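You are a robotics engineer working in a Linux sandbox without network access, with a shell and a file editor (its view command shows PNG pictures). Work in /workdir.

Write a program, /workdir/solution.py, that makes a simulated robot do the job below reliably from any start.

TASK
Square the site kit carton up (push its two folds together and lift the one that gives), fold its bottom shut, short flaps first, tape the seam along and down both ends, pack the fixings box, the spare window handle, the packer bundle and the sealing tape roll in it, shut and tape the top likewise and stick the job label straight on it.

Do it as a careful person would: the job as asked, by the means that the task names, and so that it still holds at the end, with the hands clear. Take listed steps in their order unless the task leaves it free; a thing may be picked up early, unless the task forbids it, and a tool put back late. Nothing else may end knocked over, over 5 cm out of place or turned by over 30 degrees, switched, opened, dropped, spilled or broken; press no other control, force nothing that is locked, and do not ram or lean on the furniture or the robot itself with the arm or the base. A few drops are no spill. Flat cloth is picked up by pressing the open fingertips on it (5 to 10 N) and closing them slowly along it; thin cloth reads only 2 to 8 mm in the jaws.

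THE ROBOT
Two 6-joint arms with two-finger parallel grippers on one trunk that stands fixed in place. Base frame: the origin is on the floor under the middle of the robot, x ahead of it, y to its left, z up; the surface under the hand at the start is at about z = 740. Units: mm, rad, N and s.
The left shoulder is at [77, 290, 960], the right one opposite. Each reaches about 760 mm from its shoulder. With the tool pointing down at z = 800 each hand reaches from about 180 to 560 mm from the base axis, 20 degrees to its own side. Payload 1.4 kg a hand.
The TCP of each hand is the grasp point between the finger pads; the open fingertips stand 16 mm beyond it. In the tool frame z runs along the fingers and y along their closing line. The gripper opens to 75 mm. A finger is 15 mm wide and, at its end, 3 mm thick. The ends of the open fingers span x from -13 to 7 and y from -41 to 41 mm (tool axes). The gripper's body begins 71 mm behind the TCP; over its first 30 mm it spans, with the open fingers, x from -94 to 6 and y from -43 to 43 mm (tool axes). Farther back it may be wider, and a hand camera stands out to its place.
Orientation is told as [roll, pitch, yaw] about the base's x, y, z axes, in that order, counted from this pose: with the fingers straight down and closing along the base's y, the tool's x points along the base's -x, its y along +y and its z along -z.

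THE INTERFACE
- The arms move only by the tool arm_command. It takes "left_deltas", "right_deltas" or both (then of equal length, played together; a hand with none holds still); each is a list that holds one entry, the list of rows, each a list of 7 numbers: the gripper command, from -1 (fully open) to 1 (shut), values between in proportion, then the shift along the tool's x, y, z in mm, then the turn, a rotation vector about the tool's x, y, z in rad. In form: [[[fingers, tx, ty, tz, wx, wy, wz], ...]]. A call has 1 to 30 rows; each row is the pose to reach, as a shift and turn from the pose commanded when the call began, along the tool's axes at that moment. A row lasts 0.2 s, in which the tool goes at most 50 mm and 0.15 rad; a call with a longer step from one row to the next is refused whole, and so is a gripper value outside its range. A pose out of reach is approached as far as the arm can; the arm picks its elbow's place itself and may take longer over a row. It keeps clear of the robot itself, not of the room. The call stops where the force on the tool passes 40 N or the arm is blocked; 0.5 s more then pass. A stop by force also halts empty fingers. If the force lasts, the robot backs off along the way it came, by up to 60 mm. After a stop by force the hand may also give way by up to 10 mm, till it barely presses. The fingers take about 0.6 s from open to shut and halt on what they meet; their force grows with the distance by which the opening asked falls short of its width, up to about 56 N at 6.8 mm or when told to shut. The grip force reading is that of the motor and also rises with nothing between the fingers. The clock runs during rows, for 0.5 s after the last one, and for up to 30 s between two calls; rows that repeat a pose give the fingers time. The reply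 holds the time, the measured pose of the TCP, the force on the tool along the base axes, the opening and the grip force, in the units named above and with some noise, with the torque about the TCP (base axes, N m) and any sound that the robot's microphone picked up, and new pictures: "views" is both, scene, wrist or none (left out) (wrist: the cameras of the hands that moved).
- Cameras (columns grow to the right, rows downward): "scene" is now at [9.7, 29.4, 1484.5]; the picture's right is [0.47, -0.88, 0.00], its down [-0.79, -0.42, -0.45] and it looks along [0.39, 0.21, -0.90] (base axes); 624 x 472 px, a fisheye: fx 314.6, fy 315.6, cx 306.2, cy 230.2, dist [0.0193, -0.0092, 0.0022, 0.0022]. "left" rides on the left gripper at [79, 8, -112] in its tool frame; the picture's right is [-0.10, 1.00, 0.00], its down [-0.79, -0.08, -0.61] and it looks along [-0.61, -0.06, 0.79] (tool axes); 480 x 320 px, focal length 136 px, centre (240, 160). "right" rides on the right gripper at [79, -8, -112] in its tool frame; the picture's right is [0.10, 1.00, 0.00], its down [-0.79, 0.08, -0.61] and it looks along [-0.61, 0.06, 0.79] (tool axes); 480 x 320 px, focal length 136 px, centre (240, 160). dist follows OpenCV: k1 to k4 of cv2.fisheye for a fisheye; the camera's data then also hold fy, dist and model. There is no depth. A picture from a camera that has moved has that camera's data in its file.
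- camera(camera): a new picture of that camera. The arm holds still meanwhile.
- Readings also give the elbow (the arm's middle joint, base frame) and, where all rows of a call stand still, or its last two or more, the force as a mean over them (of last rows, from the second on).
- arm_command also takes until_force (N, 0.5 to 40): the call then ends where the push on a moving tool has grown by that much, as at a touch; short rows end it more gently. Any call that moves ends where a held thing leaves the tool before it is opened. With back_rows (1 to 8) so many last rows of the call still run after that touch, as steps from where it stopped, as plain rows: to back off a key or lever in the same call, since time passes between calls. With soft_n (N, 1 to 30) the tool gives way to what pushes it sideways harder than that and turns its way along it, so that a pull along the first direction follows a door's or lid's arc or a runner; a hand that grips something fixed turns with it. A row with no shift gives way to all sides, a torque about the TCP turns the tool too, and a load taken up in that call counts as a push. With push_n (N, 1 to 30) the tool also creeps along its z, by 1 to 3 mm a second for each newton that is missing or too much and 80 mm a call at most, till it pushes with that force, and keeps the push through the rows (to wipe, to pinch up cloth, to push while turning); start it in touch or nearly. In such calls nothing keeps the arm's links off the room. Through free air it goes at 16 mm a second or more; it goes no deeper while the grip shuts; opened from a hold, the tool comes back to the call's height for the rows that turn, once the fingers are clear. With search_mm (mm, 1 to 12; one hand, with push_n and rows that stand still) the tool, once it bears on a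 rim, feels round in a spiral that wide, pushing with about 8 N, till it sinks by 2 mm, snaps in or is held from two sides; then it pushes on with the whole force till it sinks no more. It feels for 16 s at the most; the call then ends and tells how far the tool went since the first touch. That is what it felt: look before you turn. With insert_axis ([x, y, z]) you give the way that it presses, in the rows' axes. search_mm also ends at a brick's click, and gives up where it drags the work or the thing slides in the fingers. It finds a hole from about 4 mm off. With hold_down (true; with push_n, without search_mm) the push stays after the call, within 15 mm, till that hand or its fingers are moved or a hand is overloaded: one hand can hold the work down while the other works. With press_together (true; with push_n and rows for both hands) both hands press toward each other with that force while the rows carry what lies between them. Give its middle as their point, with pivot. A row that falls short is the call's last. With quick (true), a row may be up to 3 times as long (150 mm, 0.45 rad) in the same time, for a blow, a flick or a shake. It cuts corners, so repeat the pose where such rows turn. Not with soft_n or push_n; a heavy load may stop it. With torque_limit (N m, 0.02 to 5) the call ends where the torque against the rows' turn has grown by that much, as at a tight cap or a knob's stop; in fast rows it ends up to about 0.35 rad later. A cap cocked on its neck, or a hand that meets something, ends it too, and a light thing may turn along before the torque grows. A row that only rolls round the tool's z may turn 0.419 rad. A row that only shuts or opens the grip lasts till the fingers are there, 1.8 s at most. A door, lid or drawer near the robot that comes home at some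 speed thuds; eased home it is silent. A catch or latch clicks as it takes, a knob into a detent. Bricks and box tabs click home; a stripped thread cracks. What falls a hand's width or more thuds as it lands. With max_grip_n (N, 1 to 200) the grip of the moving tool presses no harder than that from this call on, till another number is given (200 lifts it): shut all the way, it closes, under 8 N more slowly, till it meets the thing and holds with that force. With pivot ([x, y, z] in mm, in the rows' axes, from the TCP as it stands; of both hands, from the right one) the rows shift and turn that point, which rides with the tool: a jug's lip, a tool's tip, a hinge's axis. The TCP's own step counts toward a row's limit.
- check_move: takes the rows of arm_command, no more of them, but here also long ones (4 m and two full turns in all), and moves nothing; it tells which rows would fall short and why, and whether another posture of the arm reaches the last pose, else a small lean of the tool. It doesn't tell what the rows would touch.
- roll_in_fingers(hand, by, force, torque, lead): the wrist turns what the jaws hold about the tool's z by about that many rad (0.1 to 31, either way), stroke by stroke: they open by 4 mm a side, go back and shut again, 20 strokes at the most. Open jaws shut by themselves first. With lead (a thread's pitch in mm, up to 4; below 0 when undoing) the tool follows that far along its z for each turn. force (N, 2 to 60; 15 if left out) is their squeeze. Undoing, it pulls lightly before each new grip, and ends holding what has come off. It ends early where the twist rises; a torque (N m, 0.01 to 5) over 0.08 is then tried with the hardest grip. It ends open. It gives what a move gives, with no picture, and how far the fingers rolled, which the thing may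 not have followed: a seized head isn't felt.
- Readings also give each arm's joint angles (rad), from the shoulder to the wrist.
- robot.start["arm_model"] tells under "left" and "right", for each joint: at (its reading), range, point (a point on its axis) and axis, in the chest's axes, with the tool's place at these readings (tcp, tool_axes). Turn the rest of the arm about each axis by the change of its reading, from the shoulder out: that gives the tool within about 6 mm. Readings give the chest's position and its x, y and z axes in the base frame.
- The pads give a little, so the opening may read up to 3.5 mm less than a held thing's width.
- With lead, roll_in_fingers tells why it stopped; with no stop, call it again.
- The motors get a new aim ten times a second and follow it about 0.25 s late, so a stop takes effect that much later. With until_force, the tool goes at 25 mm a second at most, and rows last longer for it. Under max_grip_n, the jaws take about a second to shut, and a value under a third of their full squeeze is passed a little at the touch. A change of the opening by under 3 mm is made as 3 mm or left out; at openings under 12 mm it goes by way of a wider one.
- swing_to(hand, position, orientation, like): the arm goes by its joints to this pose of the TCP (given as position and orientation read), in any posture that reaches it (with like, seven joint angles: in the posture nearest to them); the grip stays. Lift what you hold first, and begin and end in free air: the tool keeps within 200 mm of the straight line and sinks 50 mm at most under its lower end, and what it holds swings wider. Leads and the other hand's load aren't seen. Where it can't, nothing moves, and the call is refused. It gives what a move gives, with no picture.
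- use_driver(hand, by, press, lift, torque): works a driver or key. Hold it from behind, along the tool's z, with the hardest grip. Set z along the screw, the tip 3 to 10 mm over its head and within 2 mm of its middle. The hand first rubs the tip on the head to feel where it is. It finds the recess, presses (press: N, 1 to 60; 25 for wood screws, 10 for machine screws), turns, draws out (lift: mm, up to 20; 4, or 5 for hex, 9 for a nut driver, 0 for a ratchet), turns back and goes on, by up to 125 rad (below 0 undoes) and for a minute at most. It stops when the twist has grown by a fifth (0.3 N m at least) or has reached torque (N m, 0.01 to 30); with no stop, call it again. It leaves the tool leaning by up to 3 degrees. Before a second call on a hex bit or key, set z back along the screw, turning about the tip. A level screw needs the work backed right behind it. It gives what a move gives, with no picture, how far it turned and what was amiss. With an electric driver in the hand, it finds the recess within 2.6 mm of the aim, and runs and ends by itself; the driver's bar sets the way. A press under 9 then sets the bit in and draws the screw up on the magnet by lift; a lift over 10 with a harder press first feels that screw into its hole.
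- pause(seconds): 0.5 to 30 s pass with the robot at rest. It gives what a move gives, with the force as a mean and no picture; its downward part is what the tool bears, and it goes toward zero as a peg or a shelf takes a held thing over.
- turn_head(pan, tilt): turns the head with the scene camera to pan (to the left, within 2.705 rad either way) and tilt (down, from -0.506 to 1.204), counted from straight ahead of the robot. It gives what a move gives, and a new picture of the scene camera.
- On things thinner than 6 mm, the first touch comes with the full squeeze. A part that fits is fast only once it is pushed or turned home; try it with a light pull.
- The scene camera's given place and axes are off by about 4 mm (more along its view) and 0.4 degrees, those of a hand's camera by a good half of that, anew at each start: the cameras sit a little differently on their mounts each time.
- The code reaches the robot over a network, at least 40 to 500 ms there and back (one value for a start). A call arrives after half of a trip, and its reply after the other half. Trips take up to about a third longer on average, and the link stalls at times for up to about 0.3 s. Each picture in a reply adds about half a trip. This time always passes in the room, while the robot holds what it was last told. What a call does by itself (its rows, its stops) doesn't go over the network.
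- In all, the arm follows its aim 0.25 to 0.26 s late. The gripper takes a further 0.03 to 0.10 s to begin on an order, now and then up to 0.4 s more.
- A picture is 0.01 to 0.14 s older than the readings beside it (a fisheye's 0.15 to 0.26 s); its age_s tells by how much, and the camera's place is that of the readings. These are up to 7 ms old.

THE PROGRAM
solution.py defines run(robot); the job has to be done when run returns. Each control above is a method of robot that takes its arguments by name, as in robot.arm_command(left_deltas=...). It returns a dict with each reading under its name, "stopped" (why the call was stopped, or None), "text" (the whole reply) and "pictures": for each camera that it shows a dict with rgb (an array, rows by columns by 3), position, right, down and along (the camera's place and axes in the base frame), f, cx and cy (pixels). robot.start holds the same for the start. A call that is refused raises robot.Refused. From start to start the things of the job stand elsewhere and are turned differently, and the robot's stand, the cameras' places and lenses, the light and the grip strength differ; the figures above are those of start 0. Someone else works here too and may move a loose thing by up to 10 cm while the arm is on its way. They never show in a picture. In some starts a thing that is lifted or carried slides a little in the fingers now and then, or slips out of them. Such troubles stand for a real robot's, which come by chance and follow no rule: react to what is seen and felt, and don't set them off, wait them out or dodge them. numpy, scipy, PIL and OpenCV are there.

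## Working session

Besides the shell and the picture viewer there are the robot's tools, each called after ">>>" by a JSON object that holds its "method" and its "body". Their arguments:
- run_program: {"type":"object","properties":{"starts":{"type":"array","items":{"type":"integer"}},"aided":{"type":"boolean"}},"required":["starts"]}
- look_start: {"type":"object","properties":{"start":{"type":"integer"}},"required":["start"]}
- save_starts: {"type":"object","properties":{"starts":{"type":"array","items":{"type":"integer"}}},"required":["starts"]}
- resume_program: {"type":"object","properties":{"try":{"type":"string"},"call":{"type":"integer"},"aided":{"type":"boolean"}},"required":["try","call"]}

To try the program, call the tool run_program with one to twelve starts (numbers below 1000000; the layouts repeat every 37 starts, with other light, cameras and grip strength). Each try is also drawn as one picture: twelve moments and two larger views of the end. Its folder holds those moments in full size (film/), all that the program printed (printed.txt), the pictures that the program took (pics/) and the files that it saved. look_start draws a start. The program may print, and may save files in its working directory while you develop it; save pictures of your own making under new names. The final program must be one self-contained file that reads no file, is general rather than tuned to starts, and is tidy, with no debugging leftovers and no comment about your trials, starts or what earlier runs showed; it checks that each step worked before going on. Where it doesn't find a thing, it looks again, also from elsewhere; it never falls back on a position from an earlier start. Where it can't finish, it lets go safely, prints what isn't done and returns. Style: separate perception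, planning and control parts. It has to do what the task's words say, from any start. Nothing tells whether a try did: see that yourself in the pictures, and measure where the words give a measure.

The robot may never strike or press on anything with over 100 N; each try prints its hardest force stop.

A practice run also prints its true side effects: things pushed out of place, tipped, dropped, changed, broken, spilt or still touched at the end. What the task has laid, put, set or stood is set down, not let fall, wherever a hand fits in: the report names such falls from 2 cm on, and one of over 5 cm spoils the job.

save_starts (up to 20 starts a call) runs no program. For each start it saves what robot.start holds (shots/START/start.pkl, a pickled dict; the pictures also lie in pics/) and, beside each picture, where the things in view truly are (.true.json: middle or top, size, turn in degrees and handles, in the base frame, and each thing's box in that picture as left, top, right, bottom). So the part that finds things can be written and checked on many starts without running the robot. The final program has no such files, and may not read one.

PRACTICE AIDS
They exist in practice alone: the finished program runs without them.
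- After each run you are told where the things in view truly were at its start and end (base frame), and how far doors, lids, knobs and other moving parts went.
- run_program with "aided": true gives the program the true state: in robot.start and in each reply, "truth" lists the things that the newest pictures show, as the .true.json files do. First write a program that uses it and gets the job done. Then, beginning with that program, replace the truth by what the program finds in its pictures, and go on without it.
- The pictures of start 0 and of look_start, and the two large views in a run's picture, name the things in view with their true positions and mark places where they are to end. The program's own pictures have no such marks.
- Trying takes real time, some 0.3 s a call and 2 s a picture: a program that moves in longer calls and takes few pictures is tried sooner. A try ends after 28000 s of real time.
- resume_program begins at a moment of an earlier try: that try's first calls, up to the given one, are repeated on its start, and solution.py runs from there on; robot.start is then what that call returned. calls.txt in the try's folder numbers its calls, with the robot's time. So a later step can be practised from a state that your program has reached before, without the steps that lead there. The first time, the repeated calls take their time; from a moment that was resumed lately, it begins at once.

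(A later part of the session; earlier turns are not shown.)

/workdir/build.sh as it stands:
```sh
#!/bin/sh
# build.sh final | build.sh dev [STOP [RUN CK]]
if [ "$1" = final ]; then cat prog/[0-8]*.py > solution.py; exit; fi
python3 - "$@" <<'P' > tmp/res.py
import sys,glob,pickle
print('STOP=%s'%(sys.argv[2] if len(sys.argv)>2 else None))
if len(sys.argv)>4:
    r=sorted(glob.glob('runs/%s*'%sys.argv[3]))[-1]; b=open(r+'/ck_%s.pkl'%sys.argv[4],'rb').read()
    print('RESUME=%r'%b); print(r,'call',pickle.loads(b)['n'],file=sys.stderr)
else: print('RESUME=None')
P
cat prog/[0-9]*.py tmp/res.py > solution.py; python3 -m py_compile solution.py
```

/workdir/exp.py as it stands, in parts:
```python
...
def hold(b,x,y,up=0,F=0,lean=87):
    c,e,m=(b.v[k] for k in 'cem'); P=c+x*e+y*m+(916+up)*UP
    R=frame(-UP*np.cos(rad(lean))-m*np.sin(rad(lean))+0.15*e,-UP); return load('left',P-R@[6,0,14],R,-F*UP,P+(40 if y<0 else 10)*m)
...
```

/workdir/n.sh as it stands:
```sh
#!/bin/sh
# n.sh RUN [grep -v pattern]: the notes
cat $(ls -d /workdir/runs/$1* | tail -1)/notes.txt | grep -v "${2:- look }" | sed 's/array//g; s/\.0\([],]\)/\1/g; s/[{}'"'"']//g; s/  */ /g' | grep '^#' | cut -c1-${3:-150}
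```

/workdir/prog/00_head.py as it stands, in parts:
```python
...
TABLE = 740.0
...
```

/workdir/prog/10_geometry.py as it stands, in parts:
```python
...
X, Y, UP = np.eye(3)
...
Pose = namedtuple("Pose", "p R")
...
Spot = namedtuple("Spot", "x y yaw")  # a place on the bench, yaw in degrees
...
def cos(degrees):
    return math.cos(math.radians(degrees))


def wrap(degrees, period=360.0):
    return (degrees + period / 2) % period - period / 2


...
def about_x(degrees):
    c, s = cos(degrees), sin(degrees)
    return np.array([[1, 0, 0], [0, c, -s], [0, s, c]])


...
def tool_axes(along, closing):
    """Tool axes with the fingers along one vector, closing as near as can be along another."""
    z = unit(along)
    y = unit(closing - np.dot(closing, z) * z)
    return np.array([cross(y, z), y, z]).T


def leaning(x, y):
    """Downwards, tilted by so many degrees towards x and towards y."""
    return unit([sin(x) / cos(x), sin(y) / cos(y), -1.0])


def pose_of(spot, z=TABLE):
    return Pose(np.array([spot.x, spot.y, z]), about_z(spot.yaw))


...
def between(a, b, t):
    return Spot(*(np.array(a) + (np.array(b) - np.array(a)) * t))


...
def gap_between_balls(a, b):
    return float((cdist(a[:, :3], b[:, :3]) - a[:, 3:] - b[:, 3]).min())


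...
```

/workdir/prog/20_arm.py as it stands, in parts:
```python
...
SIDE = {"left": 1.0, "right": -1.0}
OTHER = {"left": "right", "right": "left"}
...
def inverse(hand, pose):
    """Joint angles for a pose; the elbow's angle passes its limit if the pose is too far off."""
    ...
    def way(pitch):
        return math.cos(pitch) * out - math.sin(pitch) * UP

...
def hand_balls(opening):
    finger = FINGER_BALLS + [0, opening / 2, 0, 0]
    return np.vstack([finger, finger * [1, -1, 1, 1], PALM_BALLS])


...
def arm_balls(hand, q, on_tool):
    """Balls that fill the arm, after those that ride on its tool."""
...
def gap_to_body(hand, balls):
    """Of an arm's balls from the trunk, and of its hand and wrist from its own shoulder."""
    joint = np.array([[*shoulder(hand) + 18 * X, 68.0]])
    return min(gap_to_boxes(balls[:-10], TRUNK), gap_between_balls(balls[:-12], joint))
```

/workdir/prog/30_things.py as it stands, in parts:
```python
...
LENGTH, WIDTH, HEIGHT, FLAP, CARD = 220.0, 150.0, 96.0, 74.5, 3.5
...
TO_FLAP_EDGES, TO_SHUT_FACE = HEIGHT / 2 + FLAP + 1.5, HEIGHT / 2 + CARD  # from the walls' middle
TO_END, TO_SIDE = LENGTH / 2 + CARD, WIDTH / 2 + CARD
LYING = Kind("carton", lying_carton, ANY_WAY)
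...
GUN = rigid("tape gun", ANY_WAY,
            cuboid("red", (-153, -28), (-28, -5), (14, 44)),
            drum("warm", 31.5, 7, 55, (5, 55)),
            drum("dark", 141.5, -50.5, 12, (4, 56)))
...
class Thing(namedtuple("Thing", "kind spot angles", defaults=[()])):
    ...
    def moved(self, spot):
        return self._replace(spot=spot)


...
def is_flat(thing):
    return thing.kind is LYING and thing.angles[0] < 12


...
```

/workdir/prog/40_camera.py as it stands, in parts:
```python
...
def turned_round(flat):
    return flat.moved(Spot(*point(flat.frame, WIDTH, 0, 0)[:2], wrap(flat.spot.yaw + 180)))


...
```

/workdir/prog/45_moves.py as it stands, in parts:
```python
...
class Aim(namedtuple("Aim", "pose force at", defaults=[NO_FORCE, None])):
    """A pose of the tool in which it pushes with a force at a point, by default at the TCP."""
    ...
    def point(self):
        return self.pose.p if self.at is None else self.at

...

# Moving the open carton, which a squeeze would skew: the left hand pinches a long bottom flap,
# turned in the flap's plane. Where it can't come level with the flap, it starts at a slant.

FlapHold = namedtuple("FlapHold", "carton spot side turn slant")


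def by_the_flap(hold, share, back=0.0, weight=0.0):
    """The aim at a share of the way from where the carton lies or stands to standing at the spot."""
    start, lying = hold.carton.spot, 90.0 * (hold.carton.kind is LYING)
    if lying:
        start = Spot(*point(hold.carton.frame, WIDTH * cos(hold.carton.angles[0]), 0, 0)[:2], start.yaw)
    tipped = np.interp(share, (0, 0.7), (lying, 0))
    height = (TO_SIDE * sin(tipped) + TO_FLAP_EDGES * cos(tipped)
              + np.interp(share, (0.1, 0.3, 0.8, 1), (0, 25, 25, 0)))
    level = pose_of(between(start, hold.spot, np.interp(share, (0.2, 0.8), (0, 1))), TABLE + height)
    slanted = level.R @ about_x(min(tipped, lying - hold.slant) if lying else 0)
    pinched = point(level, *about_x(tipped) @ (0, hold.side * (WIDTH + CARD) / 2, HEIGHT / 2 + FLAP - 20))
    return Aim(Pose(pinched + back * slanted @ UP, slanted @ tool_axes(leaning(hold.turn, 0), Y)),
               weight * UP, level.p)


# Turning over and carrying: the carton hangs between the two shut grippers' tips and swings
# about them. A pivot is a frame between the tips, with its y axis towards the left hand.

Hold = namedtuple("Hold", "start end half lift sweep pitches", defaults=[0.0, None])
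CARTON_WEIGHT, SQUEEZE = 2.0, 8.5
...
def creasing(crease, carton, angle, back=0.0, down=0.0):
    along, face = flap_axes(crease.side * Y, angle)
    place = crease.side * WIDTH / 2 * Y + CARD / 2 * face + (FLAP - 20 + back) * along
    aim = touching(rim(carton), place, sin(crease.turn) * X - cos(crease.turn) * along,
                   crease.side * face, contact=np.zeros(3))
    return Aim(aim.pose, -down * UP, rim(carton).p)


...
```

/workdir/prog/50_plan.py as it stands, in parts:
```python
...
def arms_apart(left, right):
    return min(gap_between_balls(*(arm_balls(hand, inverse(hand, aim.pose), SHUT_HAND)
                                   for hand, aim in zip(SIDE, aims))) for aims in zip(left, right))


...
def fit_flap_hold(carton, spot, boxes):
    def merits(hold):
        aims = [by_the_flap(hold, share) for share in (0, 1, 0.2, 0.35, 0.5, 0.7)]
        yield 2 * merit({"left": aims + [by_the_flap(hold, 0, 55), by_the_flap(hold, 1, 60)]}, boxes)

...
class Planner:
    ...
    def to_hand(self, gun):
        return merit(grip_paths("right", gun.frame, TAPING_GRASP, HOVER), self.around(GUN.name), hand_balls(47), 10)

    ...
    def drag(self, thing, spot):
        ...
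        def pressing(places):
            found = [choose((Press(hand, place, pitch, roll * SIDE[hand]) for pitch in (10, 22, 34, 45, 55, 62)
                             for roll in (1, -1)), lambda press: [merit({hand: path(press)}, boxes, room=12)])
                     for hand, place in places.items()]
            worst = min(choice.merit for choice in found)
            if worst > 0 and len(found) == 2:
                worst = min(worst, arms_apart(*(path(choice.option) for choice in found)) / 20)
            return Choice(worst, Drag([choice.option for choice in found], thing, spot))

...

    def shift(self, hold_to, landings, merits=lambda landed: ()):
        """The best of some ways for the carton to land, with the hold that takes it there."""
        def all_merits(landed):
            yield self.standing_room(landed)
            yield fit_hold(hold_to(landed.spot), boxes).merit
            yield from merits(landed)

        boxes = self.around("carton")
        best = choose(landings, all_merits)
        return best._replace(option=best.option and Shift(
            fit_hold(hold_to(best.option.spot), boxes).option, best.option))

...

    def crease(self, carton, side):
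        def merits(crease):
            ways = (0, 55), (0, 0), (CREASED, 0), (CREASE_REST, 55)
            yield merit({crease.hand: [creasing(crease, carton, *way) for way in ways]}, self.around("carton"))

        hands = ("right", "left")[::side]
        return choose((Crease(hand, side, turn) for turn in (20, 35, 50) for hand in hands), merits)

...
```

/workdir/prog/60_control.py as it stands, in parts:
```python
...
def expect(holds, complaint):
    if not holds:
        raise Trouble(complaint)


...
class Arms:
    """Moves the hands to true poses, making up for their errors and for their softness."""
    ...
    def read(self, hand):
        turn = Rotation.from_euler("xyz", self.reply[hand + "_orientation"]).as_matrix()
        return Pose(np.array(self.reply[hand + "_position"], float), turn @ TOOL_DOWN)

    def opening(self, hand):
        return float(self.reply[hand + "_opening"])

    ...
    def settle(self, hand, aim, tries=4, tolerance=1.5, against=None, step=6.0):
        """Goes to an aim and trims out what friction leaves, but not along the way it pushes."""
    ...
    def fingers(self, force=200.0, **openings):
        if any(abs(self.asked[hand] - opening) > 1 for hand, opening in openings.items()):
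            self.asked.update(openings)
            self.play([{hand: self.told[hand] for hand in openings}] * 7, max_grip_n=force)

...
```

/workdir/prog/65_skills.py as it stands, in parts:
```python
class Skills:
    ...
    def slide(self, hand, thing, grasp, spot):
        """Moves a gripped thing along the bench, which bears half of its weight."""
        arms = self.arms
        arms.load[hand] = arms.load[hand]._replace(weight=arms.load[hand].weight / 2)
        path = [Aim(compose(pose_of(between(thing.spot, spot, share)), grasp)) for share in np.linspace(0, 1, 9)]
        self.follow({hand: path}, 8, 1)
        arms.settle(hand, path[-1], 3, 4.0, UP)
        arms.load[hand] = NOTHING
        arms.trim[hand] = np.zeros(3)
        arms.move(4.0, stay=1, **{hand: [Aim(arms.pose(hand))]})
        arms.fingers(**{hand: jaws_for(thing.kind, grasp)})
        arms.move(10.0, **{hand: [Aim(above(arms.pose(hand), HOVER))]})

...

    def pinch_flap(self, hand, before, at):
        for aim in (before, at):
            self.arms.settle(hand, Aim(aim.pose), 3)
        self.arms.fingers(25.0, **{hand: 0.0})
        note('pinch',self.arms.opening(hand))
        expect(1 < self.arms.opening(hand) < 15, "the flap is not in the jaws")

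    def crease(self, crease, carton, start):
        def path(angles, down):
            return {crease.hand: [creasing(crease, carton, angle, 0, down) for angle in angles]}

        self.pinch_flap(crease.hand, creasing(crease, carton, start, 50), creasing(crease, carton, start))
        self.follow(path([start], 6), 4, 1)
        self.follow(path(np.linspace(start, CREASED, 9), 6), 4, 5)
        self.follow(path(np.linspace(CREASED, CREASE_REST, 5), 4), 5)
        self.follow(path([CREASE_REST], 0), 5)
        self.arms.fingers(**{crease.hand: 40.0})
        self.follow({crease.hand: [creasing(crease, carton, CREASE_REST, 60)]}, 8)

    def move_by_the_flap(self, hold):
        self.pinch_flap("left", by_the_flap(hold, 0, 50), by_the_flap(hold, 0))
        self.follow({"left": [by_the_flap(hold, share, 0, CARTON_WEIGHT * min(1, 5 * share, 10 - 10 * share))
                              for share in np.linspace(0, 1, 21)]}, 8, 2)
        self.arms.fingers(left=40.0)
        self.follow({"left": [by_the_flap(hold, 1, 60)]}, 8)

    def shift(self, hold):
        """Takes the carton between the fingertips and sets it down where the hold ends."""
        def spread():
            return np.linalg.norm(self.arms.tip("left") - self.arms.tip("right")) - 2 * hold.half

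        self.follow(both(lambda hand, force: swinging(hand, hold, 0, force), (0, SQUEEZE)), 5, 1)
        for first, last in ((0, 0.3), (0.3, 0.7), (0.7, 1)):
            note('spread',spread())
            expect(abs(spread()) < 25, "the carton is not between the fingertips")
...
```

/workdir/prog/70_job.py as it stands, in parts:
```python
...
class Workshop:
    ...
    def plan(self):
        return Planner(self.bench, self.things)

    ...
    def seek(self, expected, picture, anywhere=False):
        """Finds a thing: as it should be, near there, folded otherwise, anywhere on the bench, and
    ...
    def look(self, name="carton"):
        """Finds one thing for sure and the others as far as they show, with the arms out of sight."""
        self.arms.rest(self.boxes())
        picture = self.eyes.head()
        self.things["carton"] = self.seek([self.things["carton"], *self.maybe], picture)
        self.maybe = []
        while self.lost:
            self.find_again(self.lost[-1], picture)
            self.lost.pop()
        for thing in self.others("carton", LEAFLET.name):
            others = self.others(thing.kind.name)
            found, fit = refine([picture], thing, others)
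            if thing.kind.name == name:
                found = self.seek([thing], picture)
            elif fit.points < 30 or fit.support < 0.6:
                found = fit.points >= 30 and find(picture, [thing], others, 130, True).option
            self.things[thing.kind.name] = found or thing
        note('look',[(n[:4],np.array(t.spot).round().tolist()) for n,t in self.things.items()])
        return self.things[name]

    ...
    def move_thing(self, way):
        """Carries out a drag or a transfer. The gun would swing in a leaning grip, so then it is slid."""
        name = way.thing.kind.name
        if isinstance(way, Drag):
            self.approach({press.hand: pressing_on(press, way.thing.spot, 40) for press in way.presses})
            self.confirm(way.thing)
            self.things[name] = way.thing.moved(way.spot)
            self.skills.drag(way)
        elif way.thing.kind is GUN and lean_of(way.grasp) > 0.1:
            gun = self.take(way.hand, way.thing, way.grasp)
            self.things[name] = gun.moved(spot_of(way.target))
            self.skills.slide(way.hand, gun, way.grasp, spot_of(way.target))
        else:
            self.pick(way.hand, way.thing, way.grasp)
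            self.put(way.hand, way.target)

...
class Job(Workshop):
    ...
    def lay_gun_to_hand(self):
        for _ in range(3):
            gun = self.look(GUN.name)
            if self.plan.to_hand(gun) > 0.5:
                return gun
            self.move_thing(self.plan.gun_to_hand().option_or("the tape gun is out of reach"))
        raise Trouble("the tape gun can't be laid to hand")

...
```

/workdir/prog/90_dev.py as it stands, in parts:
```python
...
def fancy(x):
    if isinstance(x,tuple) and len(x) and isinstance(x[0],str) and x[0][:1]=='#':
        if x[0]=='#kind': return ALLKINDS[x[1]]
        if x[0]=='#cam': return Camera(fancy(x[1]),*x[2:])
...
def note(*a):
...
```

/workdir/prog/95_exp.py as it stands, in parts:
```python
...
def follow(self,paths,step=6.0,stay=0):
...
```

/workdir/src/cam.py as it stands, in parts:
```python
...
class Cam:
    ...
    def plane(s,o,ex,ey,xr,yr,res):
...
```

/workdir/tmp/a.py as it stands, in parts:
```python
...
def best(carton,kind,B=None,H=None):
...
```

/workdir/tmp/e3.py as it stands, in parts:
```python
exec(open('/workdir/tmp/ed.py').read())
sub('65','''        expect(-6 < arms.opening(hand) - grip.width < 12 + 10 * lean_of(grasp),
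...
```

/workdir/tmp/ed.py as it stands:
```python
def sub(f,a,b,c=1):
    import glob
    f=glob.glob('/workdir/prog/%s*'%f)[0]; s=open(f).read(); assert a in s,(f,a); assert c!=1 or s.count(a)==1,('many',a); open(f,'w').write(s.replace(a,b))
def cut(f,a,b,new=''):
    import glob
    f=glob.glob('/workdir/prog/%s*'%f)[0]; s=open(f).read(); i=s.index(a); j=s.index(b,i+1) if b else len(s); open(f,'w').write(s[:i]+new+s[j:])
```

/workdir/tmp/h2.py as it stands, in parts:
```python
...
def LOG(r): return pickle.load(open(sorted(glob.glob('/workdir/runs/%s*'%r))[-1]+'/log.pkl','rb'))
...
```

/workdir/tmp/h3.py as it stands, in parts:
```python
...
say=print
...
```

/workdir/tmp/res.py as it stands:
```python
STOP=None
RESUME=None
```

```bash
cd /workdir; cat > tmp/s1.py <<'E'
exec(open('/workdir/tmp/h3.py').read())
for r in ['080_start253','080_start230','080_start227','080_start251','077_start186','077_start211']:
    L=LOG(r); n=int([x for x in L['notes'] if ' pinch ' in x][0].split()[0][1:])
    print(r,[x for x in L['notes'] if ' confirm carton' in x and int(x.split()[0][1:])<n][-1])
    for c in L['calls']:
        if n-1<=c['n']<=n+3:
            p=c['reply']; print('  ',c['n'],np.round(p['left_position']),np.round(np.degrees(p['left_orientation'])),'open',p['left_opening'],'gf',p['left_gripper_force'],'F',np.round(p['left_force']),p.get('heard') or '')
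E
python3 tmp/s1.py; ./n.sh 080_start230 "find (fix|win|pack|seal|tape|label)|scores|look" 130 | grep -A28 -m1 " shift "
```

```text
080_start253 #168 confirm carton [ 2.2 -1.6  0. ] [92.6] 0.97 143
   173 [278. -93. 894.] [  67.  -18. -118.] open 44.5 gf 0.1 F [-0.  1.  1.] 
   174 [283. -99. 913.] [  71.  -18. -119.] open 6.3 gf 22.6 F [0. 0. 5.] 
   175 [ 373.  -55. 1045.] [  49.  -31. -115.] open 3.0 gf 23.0 F [-1.  2. -2.] 
   176 [ 444.  -42. 1027.] [   8.  -51. -100.] open 3.0 gf 23.0 F [-2. -1. 12.] 
   177 [443. -27. 985.] [  1. -46. -93.] open 40.0 gf 0.1 F [-3.  0.  4.] 
080_start230 #165 confirm carton [ 0.1 -0.6 -0. ] [93.] 0.97 123
   170 [ 258. -112.  895.] [  63.  -13. -112.] open 44.1 gf 0.1 F [-1.  0.  2.] 
   171 [ 264. -114.  912.] [  67.  -11. -112.] open 6.1 gf 22.0 F [ 0. -0.  6.] 
   172 [ 351.  -75. 1034.] [  47.  -20. -106.] open 3.0 gf 23.0 F [-0. -0. -1.] 
   173 [ 442.    5. 1028.] [  3. -38. -83.] open 3.0 gf 22.7 F [-3.  2. 20.] 
   174 [ 442.    5. 1028.] [  3. -38. -83.] open 3.0 gf 22.6 F [-3.  2. 18.] 
080_start227 #220 confirm carton [1.3 0.1 0.1] [93.6] 0.99 146
   225 [ 264. -139.  897.] [  64.  -14. -107.] open 43.6 gf 0.0 F [-0. -0.  2.] 
   226 [ 269. -139.  909.] [  67.  -13. -107.] open 9.9 gf 22.7 F [0. 1. 3.] 
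   227 [ 356.  -90. 1027.] [  47.  -20. -102.] open 3.0 gf 23.8 F [ 1. -3. -2.] 
   228 [445.   8. 979.] [ -0. -31. -80.] open 3.0 gf 23.8 F [ 3. -2.  8.] 
   229 [445.   9. 979.] [ -0. -31. -80.] open 3.0 gf 22.9 F [ 2. -2.  7.] 
080_start251 #164 confirm carton [-0.2  0.6 -0.1] [93.3] 0.96 126
   170 [ 279. -160.  892.] [  70.  -25. -136.] open 44.0 gf 0.0 F [-1.  1.  0.] 
   171 [ 285. -171.  916.] [  75.  -24. -140.] open 3.7 gf 25.5 F [-1.  0.  3.] 
   172 [ 370. -130. 1032.] [  58.  -35. -131.] open 2.9 gf 26.8 F [-2.  3. -3.] 
   173 [480. -34. 977.] [ -4. -53. -86.] open 2.9 gf 27.2 F [ 5. -2.  2.] 
   174 [481. -36. 974.] [ -3. -53. -87.] open 2.9 gf 27.0 F [ 5. -1.  2.] 
077_start186 #194 confirm carton None [ 2.  -1.7 -0.4] [90.9] 0.83 144
   199 [273.  36. 911.] [  67.  -14. -122.] open 44.5 gf 0.1 F [-1.  1.  0.] 
   200 [280.  25. 935.] [  72.  -15. -124.] open 3.0 gf 24.2 F [ 2. -1.  2.] 
   201 [ 381.   10. 1070.] [  47.  -24. -111.] open 3.0 gf 23.7 F [-1.  2. -3.] 
   202 [455.  -3. 983.] [  7. -33. -84.] open 3.0 gf 24.0 F [ 3. -2.  1.] 
   203 [453.  -0. 982.] [  6. -32. -84.] open 40.0 gf 0.0 F [ 2. -1.  0.] 
077_start211 #165 confirm carton None [ 1.4 -0.2  0.1] [94.1] 0.98 131
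   171 [ 260. -156.  903.] [  71.  -22. -138.] open 44.5 gf 0.1 F [-0.  2.  1.] 
   172 [ 264. -166.  927.] [  77.  -20. -141.] open 3.0 gf 42.7 F [-0.  1.  4.] 
   173 [ 354. -124. 1045.] [  61.  -32. -134.] open 3.0 gf 25.1 F [-1.  0. -3.] 
   174 [474. -27. 987.] [  6. -54. -97.] open 3.0 gf 25.0 F [ 4. -2.  1.] 
   175 [473. -26. 982.] [  6. -54. -96.] open 3.0 gf 25.0 F [ 2. -2.  2.] 
#161 shift 0.53 [375 0 -80] (30, 30)
#165 confirm carton [ 0.1 -0.6 -0. ] [93.] 0.97 123
#171 pinch 6.10
#174 follow left: [7, -26, 56]
#176 follow left: [-1, -4, -1]
#179 find carton 0 [361.8 -8.4 -91. ] [ 0.3 -0.2 0.2 -0.3] 1.00 0.40 188 0
#179 find carton 0 [ 370.5 -115.2 -99.1] [92.] 1.00 0.21 123 0
#179 find carton 130 [ 353.1 -15.3 -102.8] [-0.8 2. -3.2 -0.6] 0.82400763 0.88 161 0
#179 find carton 130 [ 388.4 -29.6 -104.9] [88.8] 0.730861 0.58 144 0
#179 look [(leaf, [823, -373, 0]), (cart, [353, -15, -103]), (tape, [503, -680, 34]), (labe, [554, -69, -14]), (fixi, [334, 285, -
#179 == 3 turn its bottom up cpu 3.11 clock 448.70
#180 find carton 0 [ 352.2 -14.9 -102.8] [-1. 2.4 -4.6 -0.8] 1.00 0.92 158 0
#180 look [(leaf, [823, -373, 0]), (cart, [352, -15, -103]), (tape, [503, -680, 34]), (labe, [554, -69, -14]), (fixi, [334, 285, -
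#184 confirm carton [-0.4 0.2 0.1] [-1. 2.3 -5.2 -0.9] 0.96 158
#185 follow left: [-2, -5, 5], right: [-1, 4, 6]
#185 bend -0.95 [2.5 2.5] [-5.1 -4. ]
#186 follow left: [-1, 1, 1], right: [-4, -1, -0]
#186 bend 11.63 [1.8 1.9] [1. 1.4]
#187 follow left: [0, 7, -3], right: [-6, -6, -4]
#188 bend 24.20 [1.9 2.1] [5.2 5.1]
#189 follow left: [0, 7, -3], right: [-5, -6, -3]
#189 bend 24.20 [2.7 2.9] [5. 5.]
#190 follow left: [0, 5, -3], right: [-6, -6, -4]
#190 bend 24.20 [3.4 3.6] [3.3 4.8]
#191 follow left: [-0, 6, -1], right: [-8, -7, -6]
#192 bend 36.78 [3.8 4.3] [3.6 3.1]
#193 follow left: [-1, 6, 1], right: [-7, -6, -4]
#193 bend 49.36 [4.4 4.7] [4.2 1.6]
#194 follow left: [-1, 3, 2], right: [-7, -5, -2]
```

```bash
cd /workdir; cat prog/20_arm.py | sed -n '/^def hand_balls/,$p'; cat > tmp/s2.py <<'E'
exec(open('/workdir/tmp/h3.py').read())
for d in sorted(glob.glob('/workdir/runs/07[789]*')+glob.glob('/workdir/runs/08*')):
    r=d.split('/')[-1]; L=LOG(r); C={c['n']:c for c in L['calls']}; last=-9
    for x in L['notes']:
        if ' short ' in x and 'Shortfall' in x:
            n=int(x.split()[0][1:]); h=x.split()[2]
            if n-last<3: last=n; continue
            last=n
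            if n+1 not in C or not C[n+1].get('told'): continue
            told=fancy(C[n+1]['told']); rp=C[n]['reply']
            B={k:arm_balls(k,inverse(k,told[k]),hand_balls(max(rp[k+'_opening'],0))) for k in SIDE}
            A=Arms.__new__(Arms); A.reply=rp
            Br={k:arm_balls(k,inverse(k,A.read(k)),hand_balls(max(rp[k+'_opening'],0))) for k in SIDE}
            print(r[4:],n,h,x.split('why=')[1][:48].split(', mm')[0][-22:],C[n]['stack'][4:6],'body %.0f other told %.0f read %.0f'%(gap_to_body(h,B[h]),gap_between_balls(B[h],B[OTHER[h]]),gap_between_balls(B[h],Br[OTHER[h]])),np.round(told[h].p))
E
python3 tmp/s2.py
```

```text
def hand_balls(opening):
    finger = FINGER_BALLS + [0, opening / 2, 0, 0]
    return np.vstack([finger, finger * [1, -1, 1, 1], PALM_BALLS])


def carried_by(pose, balls):
    return np.hstack([pose.p + balls[:, :3] @ pose.R.T, balls[:, 3:]])


def arm_balls(hand, q, on_tool):
    """Balls that fill the arm, after those that ride on its tool."""
    pose, (_, root, elbow, flexor, wrist, _), axes = chain(hand, q)
    back, link = SIDE[hand] * axes[4], unit(wrist - flexor)
    offset = cross(unit(flexor - elbow), axes[1])
    balls = [(*wrist + back * d - link * e, r)
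             for d, e, r in ((35, 0, 32), (60, 0, 31), (60, 35, 28), (35, 60, 30), (0, 74, 40))]
    balls += [(*elbow + (flexor - elbow) * t + offset * 30 * (1 - t), r)
              for t, r in zip(np.linspace(0, 0.85, 7), (58, 52, 42, 36, 34, 34, 34))]
    balls += [(*root + (elbow - root) * t, r)
              for t, r in zip(np.linspace(0.2, 0.85, 5), (45, 42, 42, 45, 52))]
    return np.vstack([carried_by(pose, on_tool), balls])


BASE = Pose(np.zeros(3), np.eye(3))
TRUNK = [block(BASE, (-80, -420, 860), (160, 420, 895)),
         block(BASE, (-80, -50, 890), (5, 50, 1550)),
         *(block(BASE, (-80, 245 * s, 790), (178, 420 * s, 900)) for s in SIDE.values())]


def gap_to_body(hand, balls):
    """Of an arm's balls from the trunk, and of its hand and wrist from its own shoulder."""
    joint = np.array([[*shoulder(hand) + 18 * X, 68.0]])
    return min(gap_to_boxes(balls[:-10], TRUNK), gap_between_balls(balls[:-12], joint))Traceback (most recent call last):
  File "/workdir/tmp/s2.py", line 3, in <module>
    r=d.split('/')[-1]; L=LOG(r); C={c['n']:c for c in L['calls']}; last=-9
                          ~~~^^^
  File "<string>", line 5, in LOG
FileNotFoundError: [Errno 2] No such file or directory: '/workdir/runs/078_start186/log.pkl'
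```

```bash
cd /workdir; sed -i "s#sorted(glob.glob('/workdir/runs/07\[789\]\*')+#sorted(glob.glob('/workdir/runs/077*')+#" tmp/s2.py; python3 tmp/s2.py 2>&1 | cut -c1-190; sed -n '/^FINGER_BALLS/,/^def hand_balls/p' prog/20_arm.py
```

```text
start253 112 right meet the robot's body" ['drag:2159', 'move_thing:2561'] body 16 other told 103 read 100 [ 245. -216.  758.]
start253 188 right ld meet the other arm' ['move_thing:2558', 'square:2639'] body 138 other told 25 read 25 [319. -35. 958.]
FINGER_BALLS = np.array([(-3, 1, 11, 5), (-8, 2, 4, 6), (1, 2, 2, 5), (-13, 3, -8, 9), (-2, 3, -9, 8),
                         (-22, 5, -22, 12), (-6, 5, -23, 11), (-42, 8, -38, 15), (-10, 8, -42, 15),
                         (-70, 8, -56, 14)], float)
PALM_BALLS = np.array([(x, y, -80, 22) for x in (-16, -44, -72) for y in (-21, 21)]
                      + [(-44, 0, z, 31) for z in (-115, -140, -165)]
                      + [(90, 0, -120, 16), (62, 0, -118, 7), (38, 0, -116, 7), (14, 0, -114, 9)],
                      float)


def hand_balls(opening):
```

```bash
cd /workdir; cat > tmp/s3.py <<'E'
exec(open('/workdir/tmp/h3.py').read())
O=[];Bd=[]
for d in sorted(glob.glob('/workdir/runs/077*')+glob.glob('/workdir/runs/08*')):
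    r=d.split('/')[-1]; L=LOG(r); best={}
    for c,c0 in zip(L['calls'][1:],L['calls']):
        if not c.get('told') or c0['name']!='arm_command': continue
        told=fancy(c['told']); rp=c0['reply']
        B={k:arm_balls(k,inverse(k,told[k]),hand_balls(max(rp[k+'_opening'],0))) for k in SIDE}
        st=[s.split(':')[0] for s in c0['stack'] if s.split(':')[0] not in ('call','play','move','follow','settle','fo','go','_follow')][:2]
        for key,g in ((('o',*st),gap_between_balls(B['left'],B['right'])),*((('b'+h[0],*st),gap_to_body(h,B[h])) for h in SIDE)):
            if g<best.get(key,(99,))[0]: best[key]=(g,r[9:],c0['n'])
    O+=[(round(v[0]),k,v[1:]) for k,v in best.items()]
for kind,lim in (('o',40),('b',20)):
    seen={}
    for g,k,v in sorted(O):
        if k[0][0]==kind and g<lim: seen.setdefault(k,[]).append((g,v[0]))
    for k,v in seen.items(): print(k,' '.join('%d@%s'%x for x in v[:6]))
E
python3 tmp/s3.py
```

```text
('o', 'drag', 'move_thing') 23@253
('o', 'travel', 'approach') 24@253
('o', 'relax', 'withdraw') 28@253
('bl', 'fingers', 'pinch_flap') 1@230 4@227 10@253 18@251
('bl', 'pinch_flap', 'move_by_the_flap') 1@230 3@227 10@253 11@251 18@235 19@229
('bl', 'travel', 'approach') 8@230 9@227 12@253 16@251
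('bl', 'fingers', 'set_down') 11@227
('bl', 'lower', 'set_down') 11@227
('br', 'drag', 'move_thing') 12@253
('bl', 'feel', 'feel') 18@251
('bl', 'feel', 'find_carton') 18@251
('bl', 'find_carton', 'run_the_gun_over') 18@251
('bl', 'hold_shut', 'run_the_gun_over') 18@251
('bl', 'lean', 'up_the_far_end') 18@251
('bl', 'over_the_far_edge', 'run_the_gun_over') 18@251
('bl', 'travel', 'run_the_gun_over') 18@251
('bl', 'up_the_far_end', 'run_the_gun_over') 18@251
```

```bash
cd /workdir; cat > tmp/e.py <<'E'
exec(open('/workdir/tmp/ed.py').read())
cut('45','# Moving the open carton, which a squeeze','# Turning over and carrying','''# Moving the open carton, which a squeeze would skew: the left hand pinches a long bottom flap,
# turned in the flap's plane. A lying carton is tipped over its far edge, which stays on the bench
# but for the middle of the way. A hand that can't come level with the flap starts at a slant.

FlapHold = namedtuple("FlapHold", "carton spot side turn slant")
TIPPED = (0, 0.25, 0.75, 1), (90, 60, 22, 0)  # degrees still to go, at some shares of the way


def by_the_flap(hold, share, back=0.0, weight=0.0):
    """The aim at a share of the way from where the carton lies or stands to standing at the spot."""
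    start, lying = hold.carton.spot, hold.carton.kind is LYING
    if lying:
        start = Spot(*point(hold.carton.frame, WIDTH * cos(hold.carton.angles[0]), TO_FLAP_EDGES + TO_SIDE, 0)[:2],
                     start.yaw)
    tipped = np.interp(share, *TIPPED) * lying
    level = pose_of(between(start, hold.spot, np.interp(share, (0.32, 0.68), (0, 1))),
                    TABLE + np.interp(share, (0.25, 0.35, 0.65, 0.75), (0, 25, 25, 0)))
    middle = Pose(point(level, *about_x(tipped) @ (0, TO_SIDE, TO_FLAP_EDGES) - TO_SIDE * Y), level.R @ about_x(tipped))
    slanted = level.R @ about_x(min(tipped, 90 - hold.slant))
    pinched = point(middle, 0, hold.side * (WIDTH + CARD) / 2, HEIGHT / 2 + FLAP - 20)
    return Aim(Pose(pinched + back * slanted @ UP, slanted @ tool_axes(leaning(hold.turn, 0), Y)),
               weight * UP, middle.p)


''')
sub('50','for share in (0, 1, 0.2, 0.35, 0.5, 0.7)]','for share in (0, 1, 0.35, 0.65, 0.15, 0.5, 0.85)]')
cut('65','    def pinch_flap','    def crease','''    def reach_flap(self, hand, before, at):
        for aim in (before, at):
            self.arms.settle(hand, Aim(aim.pose), 3)

    def pinch_flap(self, hand):
        self.arms.fingers(25.0, **{hand: 0.0})
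        note('pinch',self.arms.opening(hand))
        expect(1 < self.arms.opening(hand) < 15, "the flap is not in the jaws")

''')
sub('65','''        self.pinch_flap(crease.hand, creasing(crease, carton, start, 50), creasing(crease, carton, start))
''','''        self.reach_flap(crease.hand, creasing(crease, carton, start, 50), creasing(crease, carton, start))
        self.pinch_flap(crease.hand)
''')
cut('65','    def move_by_the_flap','    def shift','''    def move_by_the_flap(self, hold):
        """Slanted jaws would break the flap's crease, so they first lift it into line with them."""
        def path(first, last, count):
            return {"left": [by_the_flap(hold, share, 0, CARTON_WEIGHT * np.clip(min(10 * share - 2, 8 - 10 * share), 0, 1))
                             for share in np.linspace(first, last, count)]}

        in_line = np.interp(hold.slant, 90 - np.array(TIPPED[1]), TIPPED[0])
        self.reach_flap("left", by_the_flap(hold, 0, 50), by_the_flap(hold, 0))
        self.follow(path(0, in_line, 5), 5, 1)
        self.pinch_flap("left")
        self.follow(path(in_line, 1, 21), 8, 2)
        self.arms.fingers(left=40.0)
        self.follow({"left": [by_the_flap(hold, 1, 60)]}, 8)

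''')
sub('65','arms.settle(hand, path[-1], 3, 4.0, UP)','arms.settle(hand, path[-1], 6, 4.0, UP)')
sub('50','arms_apart(*(path(choice.option) for choice in found)) / 20)','(arms_apart(*(path(choice.option) for choice in found)) - 25) / 10)')
sub('70','''        for _ in range(3):
            gun = self.look(GUN.name)
            if self.plan.to_hand(gun) > 0.5:''','''        for enough in (0.8, 0.5, 0.5, 0.2):
            gun = self.look(GUN.name)
            if self.plan.to_hand(gun) > enough:''')
sub('70','''            self.things[name] = way.thing.moved(way.spot)
''','''            self.things[name] = way.thing.moved(way.spot)
            self.maybe = [way.thing] if name == "carton" else []
''')
sub('70','''        self.things["carton"] = self.seek([self.things["carton"], *self.maybe], picture)
        self.maybe = []
''','''        expected = [self.things["carton"], *self.maybe]
        carton = self.seek(expected, picture)
        if carton.kind is LYING and not is_flat(carton) and all(
                abs(wrap(carton.spot.yaw - thing.spot.yaw)) > 90 for thing in expected):
            carton = turned_round(carton)
        self.things["carton"], self.maybe = carton, []
''')
E
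python3 tmp/e.py; ./build.sh dev >/dev/null; grep -n -A8 "^def turned_round" prog/*.py; grep -n -A14 "^def refolded" prog/*.py;  grep -n -A32 "^def find(" prog/*.py | cut -d- -f3-; (SHORT=1 OMP_NUM_THREADS=1 python3 tmp/pl.py > tmp/pl.out 2>&1 &) ; cat tmp/pl.py | head -60
```

```text
prog/40_camera.py:353:def turned_round(flat):
prog/40_camera.py-354-    return flat.moved(Spot(*point(flat.frame, WIDTH, 0, 0)[:2], wrap(flat.spot.yaw + 180)))
prog/40_camera.py-355-
prog/40_camera.py-356-
prog/40_camera.py-357-def fits(fit):
prog/40_camera.py-358-    return fit.points >= 12 and fit.support >= 0.5
prog/40_camera.py-359-
prog/40_camera.py-360-
prog/40_camera.py-361-def has_moved(picture, thing, others):
prog/30_things.py:140:def refolded(thing):
prog/30_things.py-141-    """The thing with its folds at other angles that they may have taken."""
prog/30_things.py-142-    if thing.kind is LYING:
prog/30_things.py-143-        return [thing._replace(angles=(angle,)) for angle in (2.0, 30.0, 60.0, 90.0)]
prog/30_things.py-144-    pairs = [*itertools.product((0.0, 25.0, 53.0), repeat=2), SHUT[2:]]
prog/30_things.py-145-    return [thing._replace(angles=(*thing.angles[:2], *pair)) for pair in pairs if thing.angles]
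prog/30_things.py-146-
prog/30_things.py-147-
prog/30_things.py-148-def open_walls(carton):
prog/30_things.py-149-    """The walls of the upright carton with their open flaps, as boxes."""
prog/30_things.py-150-    top = TO_SHUT_FACE + TO_FLAP_EDGES
prog/30_things.py-151-    return [block(carton.frame, s * np.array(low), s * np.array(high) + top * UP) for s in (-1, 1)
prog/30_things.py-152-            for low, high in (((LENGTH / 2, -TO_SIDE, 0), (TO_END, TO_SIDE, 0)),
prog/30_things.py-153-                              ((-TO_END, WIDTH / 2, 0), (TO_END, TO_SIDE, 0)))]
prog/30_things.py-154-
prog/40_camera.py:393:def find(picture, guesses, others, radius, any_way=False):
    """The guess that the picture bears out best, moved by up to a radius, and its support."""
    found = [Choice(0.0, None)]
    for thing in guesses:
        yaws = thing.kind.yaws if any_way else thing.spot.yaw + np.arange(-40, 41, 8)
        score = 1.0
        for reach in (radius, 40) if radius > 200 else (radius,) if radius else ():
            thing, score = search(picture, thing, others, reach, yaws)
        thing, fit = refine([picture], thing, others)
        note('find',thing.kind.name,radius,np.array(thing.spot),np.array(thing.angles),score,fit.support,fit.points,lid_evidence(picture,thing))
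        if fits(fit) and score > 0.45:
            found.append(Choice(fit.support + 0.12 * lid_evidence(picture, thing), thing))
    enough = max(choice.merit for choice in found) - 0.15
    return max((choice for choice in found if choice.merit >= enough),
               key=lambda choice: cover(picture, choice.option) if choice.option else 0)


def tape_share(picture, carton):
    """The share of the seam, and of the strip down the near end, that has the tape's deeper orange."""
    def share(places):
        rows = np.array([[point(rim(carton), x, y, z) for y in (-10, 10, -48, 48)] for x, z in places])
        rgb = sample(picture.rgb / picture.tint, picture.camera.project(rows))
        paleness = rgb[..., 2] / (rgb[..., 0] + 1e-3)
        return np.mean(paleness[:, :2].max(1) < 0.92 * paleness[:, 2:].mean(1))

    return share((x, CARD) for x in range(-100, 101, 10)), share((-TO_END, z) for z in range(-26, -13, 3))


def find_label(picture, frame):
    """Where a label lies that should lie in a level frame, and how well it fits there."""
    height = frame.p[2] - TABLE
    kind = rigid("label", EITHER_END, cuboid("white", (-LABEL_LENGTH / 2, LABEL_LENGTH / 2),
                                             (-LABEL_WIDTH / 2, LABEL_WIDTH / 2), (height, height + 0.5)))
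exec(open('/workdir/tmp/h4.py').read())
def f(s): return '%3.0f,%4.0f,%3.0f'%tuple(s)
import os; SHORT=os.environ.get('SHORT')
LAST=[1]; _sf=Planner.spot_for
def sf(self,thing,merits,spots):
    r=_sf(self,thing,merits,spots); LAST[0]=min(merits(thing if r==thing.spot else thing.moved(r))); return r
Planner.spot_for=sf
def go(n):
    L=LAY[n]; T=dict(L['things']); P=Planner(L['bench'],T); o='%2d fr%3.0f F %s'%(n,P.front,f(T['carton'].spot)); t0=time.process_time(); tm=[]; ims=[]
    def tk():
        nonlocal t0; t=time.process_time(); tm.append(t-t0); t0=t
    def carry(c,pick):
        nonlocal o
        for k in range(3):
            s=pick(c)
            if s==c.spot:
                if LAST[0]<0.6: o+=' !!%.1f'%LAST[0]
                return c
            m,sh=P.carry(c,s); o+=' >%s%s(%.1f)'%('F' if sh and isinstance(sh.hold,FlapHold) else '',f(sh.landed.spot) if sh else f(s),m)
            if not sh: raise Trouble('carry')
            c=sh.landed
        raise Trouble('loop')
    try:
        def do(tr):
            nonlocal o
            if isinstance(tr,Drag): o+=' DRAG'+tr.presses[0].hand[0]; T[tr.thing.kind.name]=tr.thing.moved(tr.spot); return
            k=tr.thing.kind; o+=' %s%s'%(k.name[0],'R' if tr.hand=='right' and k is not GUN else '')+'(%.0f/%.0f)'%(math.degrees(math.acos(-tr.grasp.R[2,2])),abs(math.degrees(math.asin(tr.grasp.R[2,1]))))
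            if tr.target.p[2]>TABLE+1: del T[k.name]
            else: T[k.name]=Thing(k,Spot(*tr.target.p[:2],bearing(tr.target.R[:,0])))
        for k in range(10):
            tr=P.clearing()
            if not tr: break
            do(tr)
        o+=''.join(' LEFT '+k.name for k in CONTENTS if P.in_the_way(T[k.name])); tk(); ims.append(top(T.values(),L['bench'],str(n),6.0))
        if SHORT=='2': return o,ims
        c=T['carton']; s=P.squaring_spot(c); tk(); o+=' !!%.1f'%LAST[0] if LAST[0]<0.6 else ''
        if s!=c.spot: d=P.drag(c,s); o+=' drag %s(%.1f %s)'%(f(s),d.merit,[(p.pitch,p.roll) for p in d.option.presses])
        m,sh=P.stand_up(Thing(LYING,s,(90.,))); tk(); c=sh.landed; o+=' up %s(%.1f %d/%d)'%(f(c.spot),m,sh.hold.turn,sh.hold.slant)
        c=carry(c,P.folding_spot); o+=' T'
        c=carry(c._replace(angles=(85,85,0,0)),P.taping_spot); tk(); T['carton']=c; home=T[GUN.name].spot
        if SHORT: return o+' t '+' '.join('%.0f'%x for x in tm),ims
        m,tr=P.gun_to_hand(); do(tr); o+='%s(%.1f)'%(f(T[GUN.name].spot),m); tk()
        o+=' E'; c=carry(c._replace(angles=SHUT),lambda c:P.tipping_spot(c,tipping_on_end)); m,sh=P.tip_on_end(c); c=sh.landed; o+=' end %s(%.1f)'%(f(c.spot),m)
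        m,sh=P.tip_upright(c); c=sh.landed; o+=' upr %s(%.1f)'%(f(c.spot),m); tk()
        o+=' P'; c=carry(c,P.packing_spot); tk(); T['carton']=c
        for k in CONTENTS:
            for j in range(3):
                if k.name in T: o+=' %.1f'%P.into_carton(T[k.name]).merit; do(P.packing(k))
        tk(); o+=' S'; c=carry(c,P.folding_spot); o+=' T'; c=carry(c._replace(angles=(85,85,0,0)),P.taping_spot); tk()
        T['carton']=c; m,tr=P.gun_home(home); do(tr); o+=' L'; c=carry(c._replace(angles=SHUT),P.labelling_spot); m,p=P.labelling(c); o+=' %s %d(%.1f)'%(p.hand[0],p.turn,m); tk()
    except Exception as e: o+=' FAIL %r'%e
    return o+' t '+' '.join('%.0f'%x for x in tm),ims
if __name__=='__main__':
    from multiprocessing import Pool
    with Pool(2) as p:
        I=[]
        for o,i in p.imap(go,[int(a) for a in sys.argv[1:]] or range(37)): print(o,flush=True); I+=i
        save(I,5)
```

```bash
cd /workdir; ./n.sh 080_start227 "find (fix|win|pack|seal|tape|label)|scores|look" 130 | awk -F'[# ]' '$2>=165 && $2<=215'; ./n.sh 080_start251 "find (fix|win|pack|seal|tape|label)|scores|look" 130 | awk -F'[# ]' '$2>=296 && $2<=332';  ./n.sh 080_start255 "find (fix|win|pack|seal|label)|scores|look" 130 | awk -F'[# ]' '$2>=365 && $2<=425'
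```

```text
#167 find carton 0 [ 380.8 -206.9 -79.4] [2.] 1.00 0.98 162 0
#167 look [(leaf, [750, -247, 0]), (cart, [381, -207, -79]), (tape, [499, -648, -2]), (labe, [584, 75, -19]), (fixi, [314, 335, 4]
#171 confirm carton [-0. -0.4 0.1] [2.] 0.99 162
#172 follow left: [-7, 12, 1], right: [-3, -1, -1]
#173 follow left: [-4, 6, 1], right: [3, -8, 0]
#173 folds left: ([-106.3, -3. , 3.9]), right: ([258.4, 1.1, 1.7])
#174 follow left: [1, -4, 4], right: [2, 5, 4]
#176 follow left: [-4, 4, -2], right: [24, -38, 12]
#176 span 362.32
#177 follow left: [-18, 10, -4], right: [34, -36, 18]
#177 span 364.82
#178 follow left: [-18, 10, -5], right: [35, -35, 17]
#178 span 364.11
#179 TROUBLE stopped in row 2 (right hand): the force on the tool passed its limit at 40 N (the readings are from after the stop);
#187 find carton 0 [ 386.1 -212.4 -78.5] [82.7] 1.00 0.36 165 0
#187 find carton 0 [ 381.9 -185.4 -76.9] [2.] 1.00 0.44 162 0
#187 find carton 130 [ 390. -232.4 -78.3] [90.7] 0.7658232 0.35 163 0
#187 find carton 130 [ 390.4 -161.1 -75.2] [2.] 0.8191916 0.39 164 0
#187 find carton 130 [ 390.5 -161.1 -75.2] [2.] 0.819222 0.39 164 0
#187 find carton 130 [ 377. -165.3 -78.4] [17.1] 0.91989124 0.94 171 0
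#187 find carton 130 [ 377.6 -171. -78.9] [60.1] 0.8600687 0.60 173 0
#187 find carton 130 [ 390. -232.4 -78.3] [90.7] 0.7658232 0.35 163 0
#187 look [(leaf, [750, -247, 0]), (cart, [377, -165, -78]), (tape, [499, -648, -2]), (labe, [585, 75, -20]), (fixi, [314, 335, 4]
#190 confirm carton [ 0.4 -0.3 0.1] [16.4] 0.97 171
#192 follow left: [6, -13, 14], right: [-14, 13, -16]
#194 follow left: [3, -1, -2], right: [-14, -1, -9]
#196 follow right: [-1, 3, -8]
#199 find carton 0 [ 378. -160.4 -80.3] [86.9] 1.00 0.43 167 0
#199 find carton 0 [ 377.1 -153.5 -80.3] [5.] 1.00 0.95 168 0
#199 look [(leaf, [750, -247, 0]), (cart, [377, -153, -80]), (tape, [499, -648, -2]), (labe, [585, 75, -20]), (fixi, [314, 335, 4]
#202 confirm carton [ 0. 0.3 -0.1] [5.] 0.94 168
#203 follow left: [-6, 10, 0], right: [-1, -3, 1]
#204 follow left: [-4, 10, 1], right: [1, -5, -1]
#204 folds left: ([-110.3, -2.8, 3. ]), right: ([255.4, 0.4, 1.2])
#205 follow left: [1, -3, 3], right: [-0, 6, 3]
#206 follow left: [-2, 2, -2], right: [2, -2, 4]
#206 span 317.87
#206 span 317.87
#207 follow left: [-3, 3, -2], right: [-6, 9, -7]
#209 follow left: [-0, -1, -4], right: [-5, -17, 6]
#211 follow right: [-1, 3, -9]
#214 find carton 0 [ 371.1 -125.4 -80.7] [93.6] 1.00 0.99 167 0
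#214 find carton 0 [ 373.2 -154.1 -80.5] [5.] 1.00 0.17 169 0
#214 look [(leaf, [750, -247, 0]), (cart, [371, -125, -81]), (tape, [499, -648, -2]), (labe, [584, 75, -20]), (fixi, [314, 335, 4]
#214 == 2 square the carton up cpu 3.12 clock 577.90
#215 find carton 0 [ 370.8 -125.1 -80.7] [93.5] 1.00 0.99 167 0
#215 look [(leaf, [750, -247, 0]), (cart, [371, -125, -81]), (tape, [499, -648, -2]), (labe, [585, 75, -19]), (fixi, [314, 335, 4]
#300 grip tape gun 21.80 [ 1.1 -0.4 0.3]
#306 confirm carton [ 2. -0.6 0.1] [88. 88. 53.9 52.8] 0.93 100
#308 follow left: [-5, 4, -5]
#309 find carton 0 [ 383.3 -150.1 -16.7] [90. 90. 90. 90.] 1.00 0.83 59 -1
#309 slid [ 2.4 -0.3 0.5]
#314 tape [ 80. -132.5 -40. 85. ] [0. 0. 0.] miss [93.6 -5.3 1.2] F [-0.2 0.3 -1.3] 
#329 TROUBLE the right hand feels nothing where it should
#370 find carton 0 [420.7 -69.8 -17.2] [88. 88. 51.9 52.7] 1.00 0.95 177 0
#370 find tape gun 0 [ 436.8 -652.8 36.6] [] 1.00 0.71 106 0
#370 look [(leaf, [933, -352, 6]), (cart, [421, -70, -17]), (tape, [437, -653, 37]), (labe, [692, 92, -3]), (fixi, [437, 342, 3]),
#372 confirm tape gun right [ 1.5 -3.6 -0.4] 0.69 68
#380 grip tape gun 21.70 [-1.1 -1.1 7.7]
#381 follow right: [-1, -7, 8]
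#389 find carton 0 [420.7 -69.8 -17.2] [88. 88. 51.7 52.6] 1.00 0.95 177 0
#389 find tape gun 0 [ 439.5 -657. 32.8] [] 1.00 0.69 107 0
#389 look [(leaf, [933, -352, 6]), (cart, [421, -70, -17]), (tape, [440, -657, 33]), (labe, [692, 93, -3]), (fixi, [437, 342, 3]),
#390 find carton 0 [420.6 -69.7 -17.2] [88. 88. 51.5 52.5] 1.00 0.96 177 0
#390 look [(leaf, [933, -352, 6]), (cart, [421, -70, -17]), (tape, [439, -658, 33]), (labe, [692, 93, -3]), (fixi, [437, 342, 3]),
#393 confirm tape gun right [6.4 2.8 1.2] 0.93 136
#401 grip tape gun 0.00 [13.3 8.1 29.4]
#401 TROUBLE the tape gun is not in the jaws
#405 find carton 0 [420.6 -69.7 -17.2] [88. 88. 51.4 52.5] 1.00 0.95 178 0
#405 look [(leaf, [933, -352, 6]), (cart, [421, -70, -17]), (tape, [456, -621, 22]), (labe, [692, 93, -3]), (fixi, [437, 342, 3]),
#406 taped 0.19 0.00 [88. 88. 51.4 52.5]
#407 find carton 0 [420.7 -69.7 -17.2] [88. 88. 51.3 52.5] 1.00 0.95 178 0
#407 find tape gun 0 [ 460.3 -619. 21.4] [] 1.00 0.73 113 0
#407 look [(leaf, [933, -352, 6]), (cart, [421, -70, -17]), (tape, [460, -619, 21]), (labe, [692, 93, -3]), (fixi, [437, 342, 3]),
#408 find carton 0 [420.5 -69.7 -17.2] [88. 88. 51.3 52.5] 1.00 0.95 178 0
#408 look [(leaf, [933, -352, 6]), (cart, [420, -70, -17]), (tape, [461, -619, 21]), (labe, [692, 93, -3]), (fixi, [437, 342, 3]),
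#411 confirm tape gun right [5.2 2.7 0.9] 0.91 144
#419 grip tape gun 22.00 [ 1. -0.4 -1.6]
#425 confirm carton [ 8. -3. -0.4] [88. 88. 51.2 52.3] 0.95 115
```

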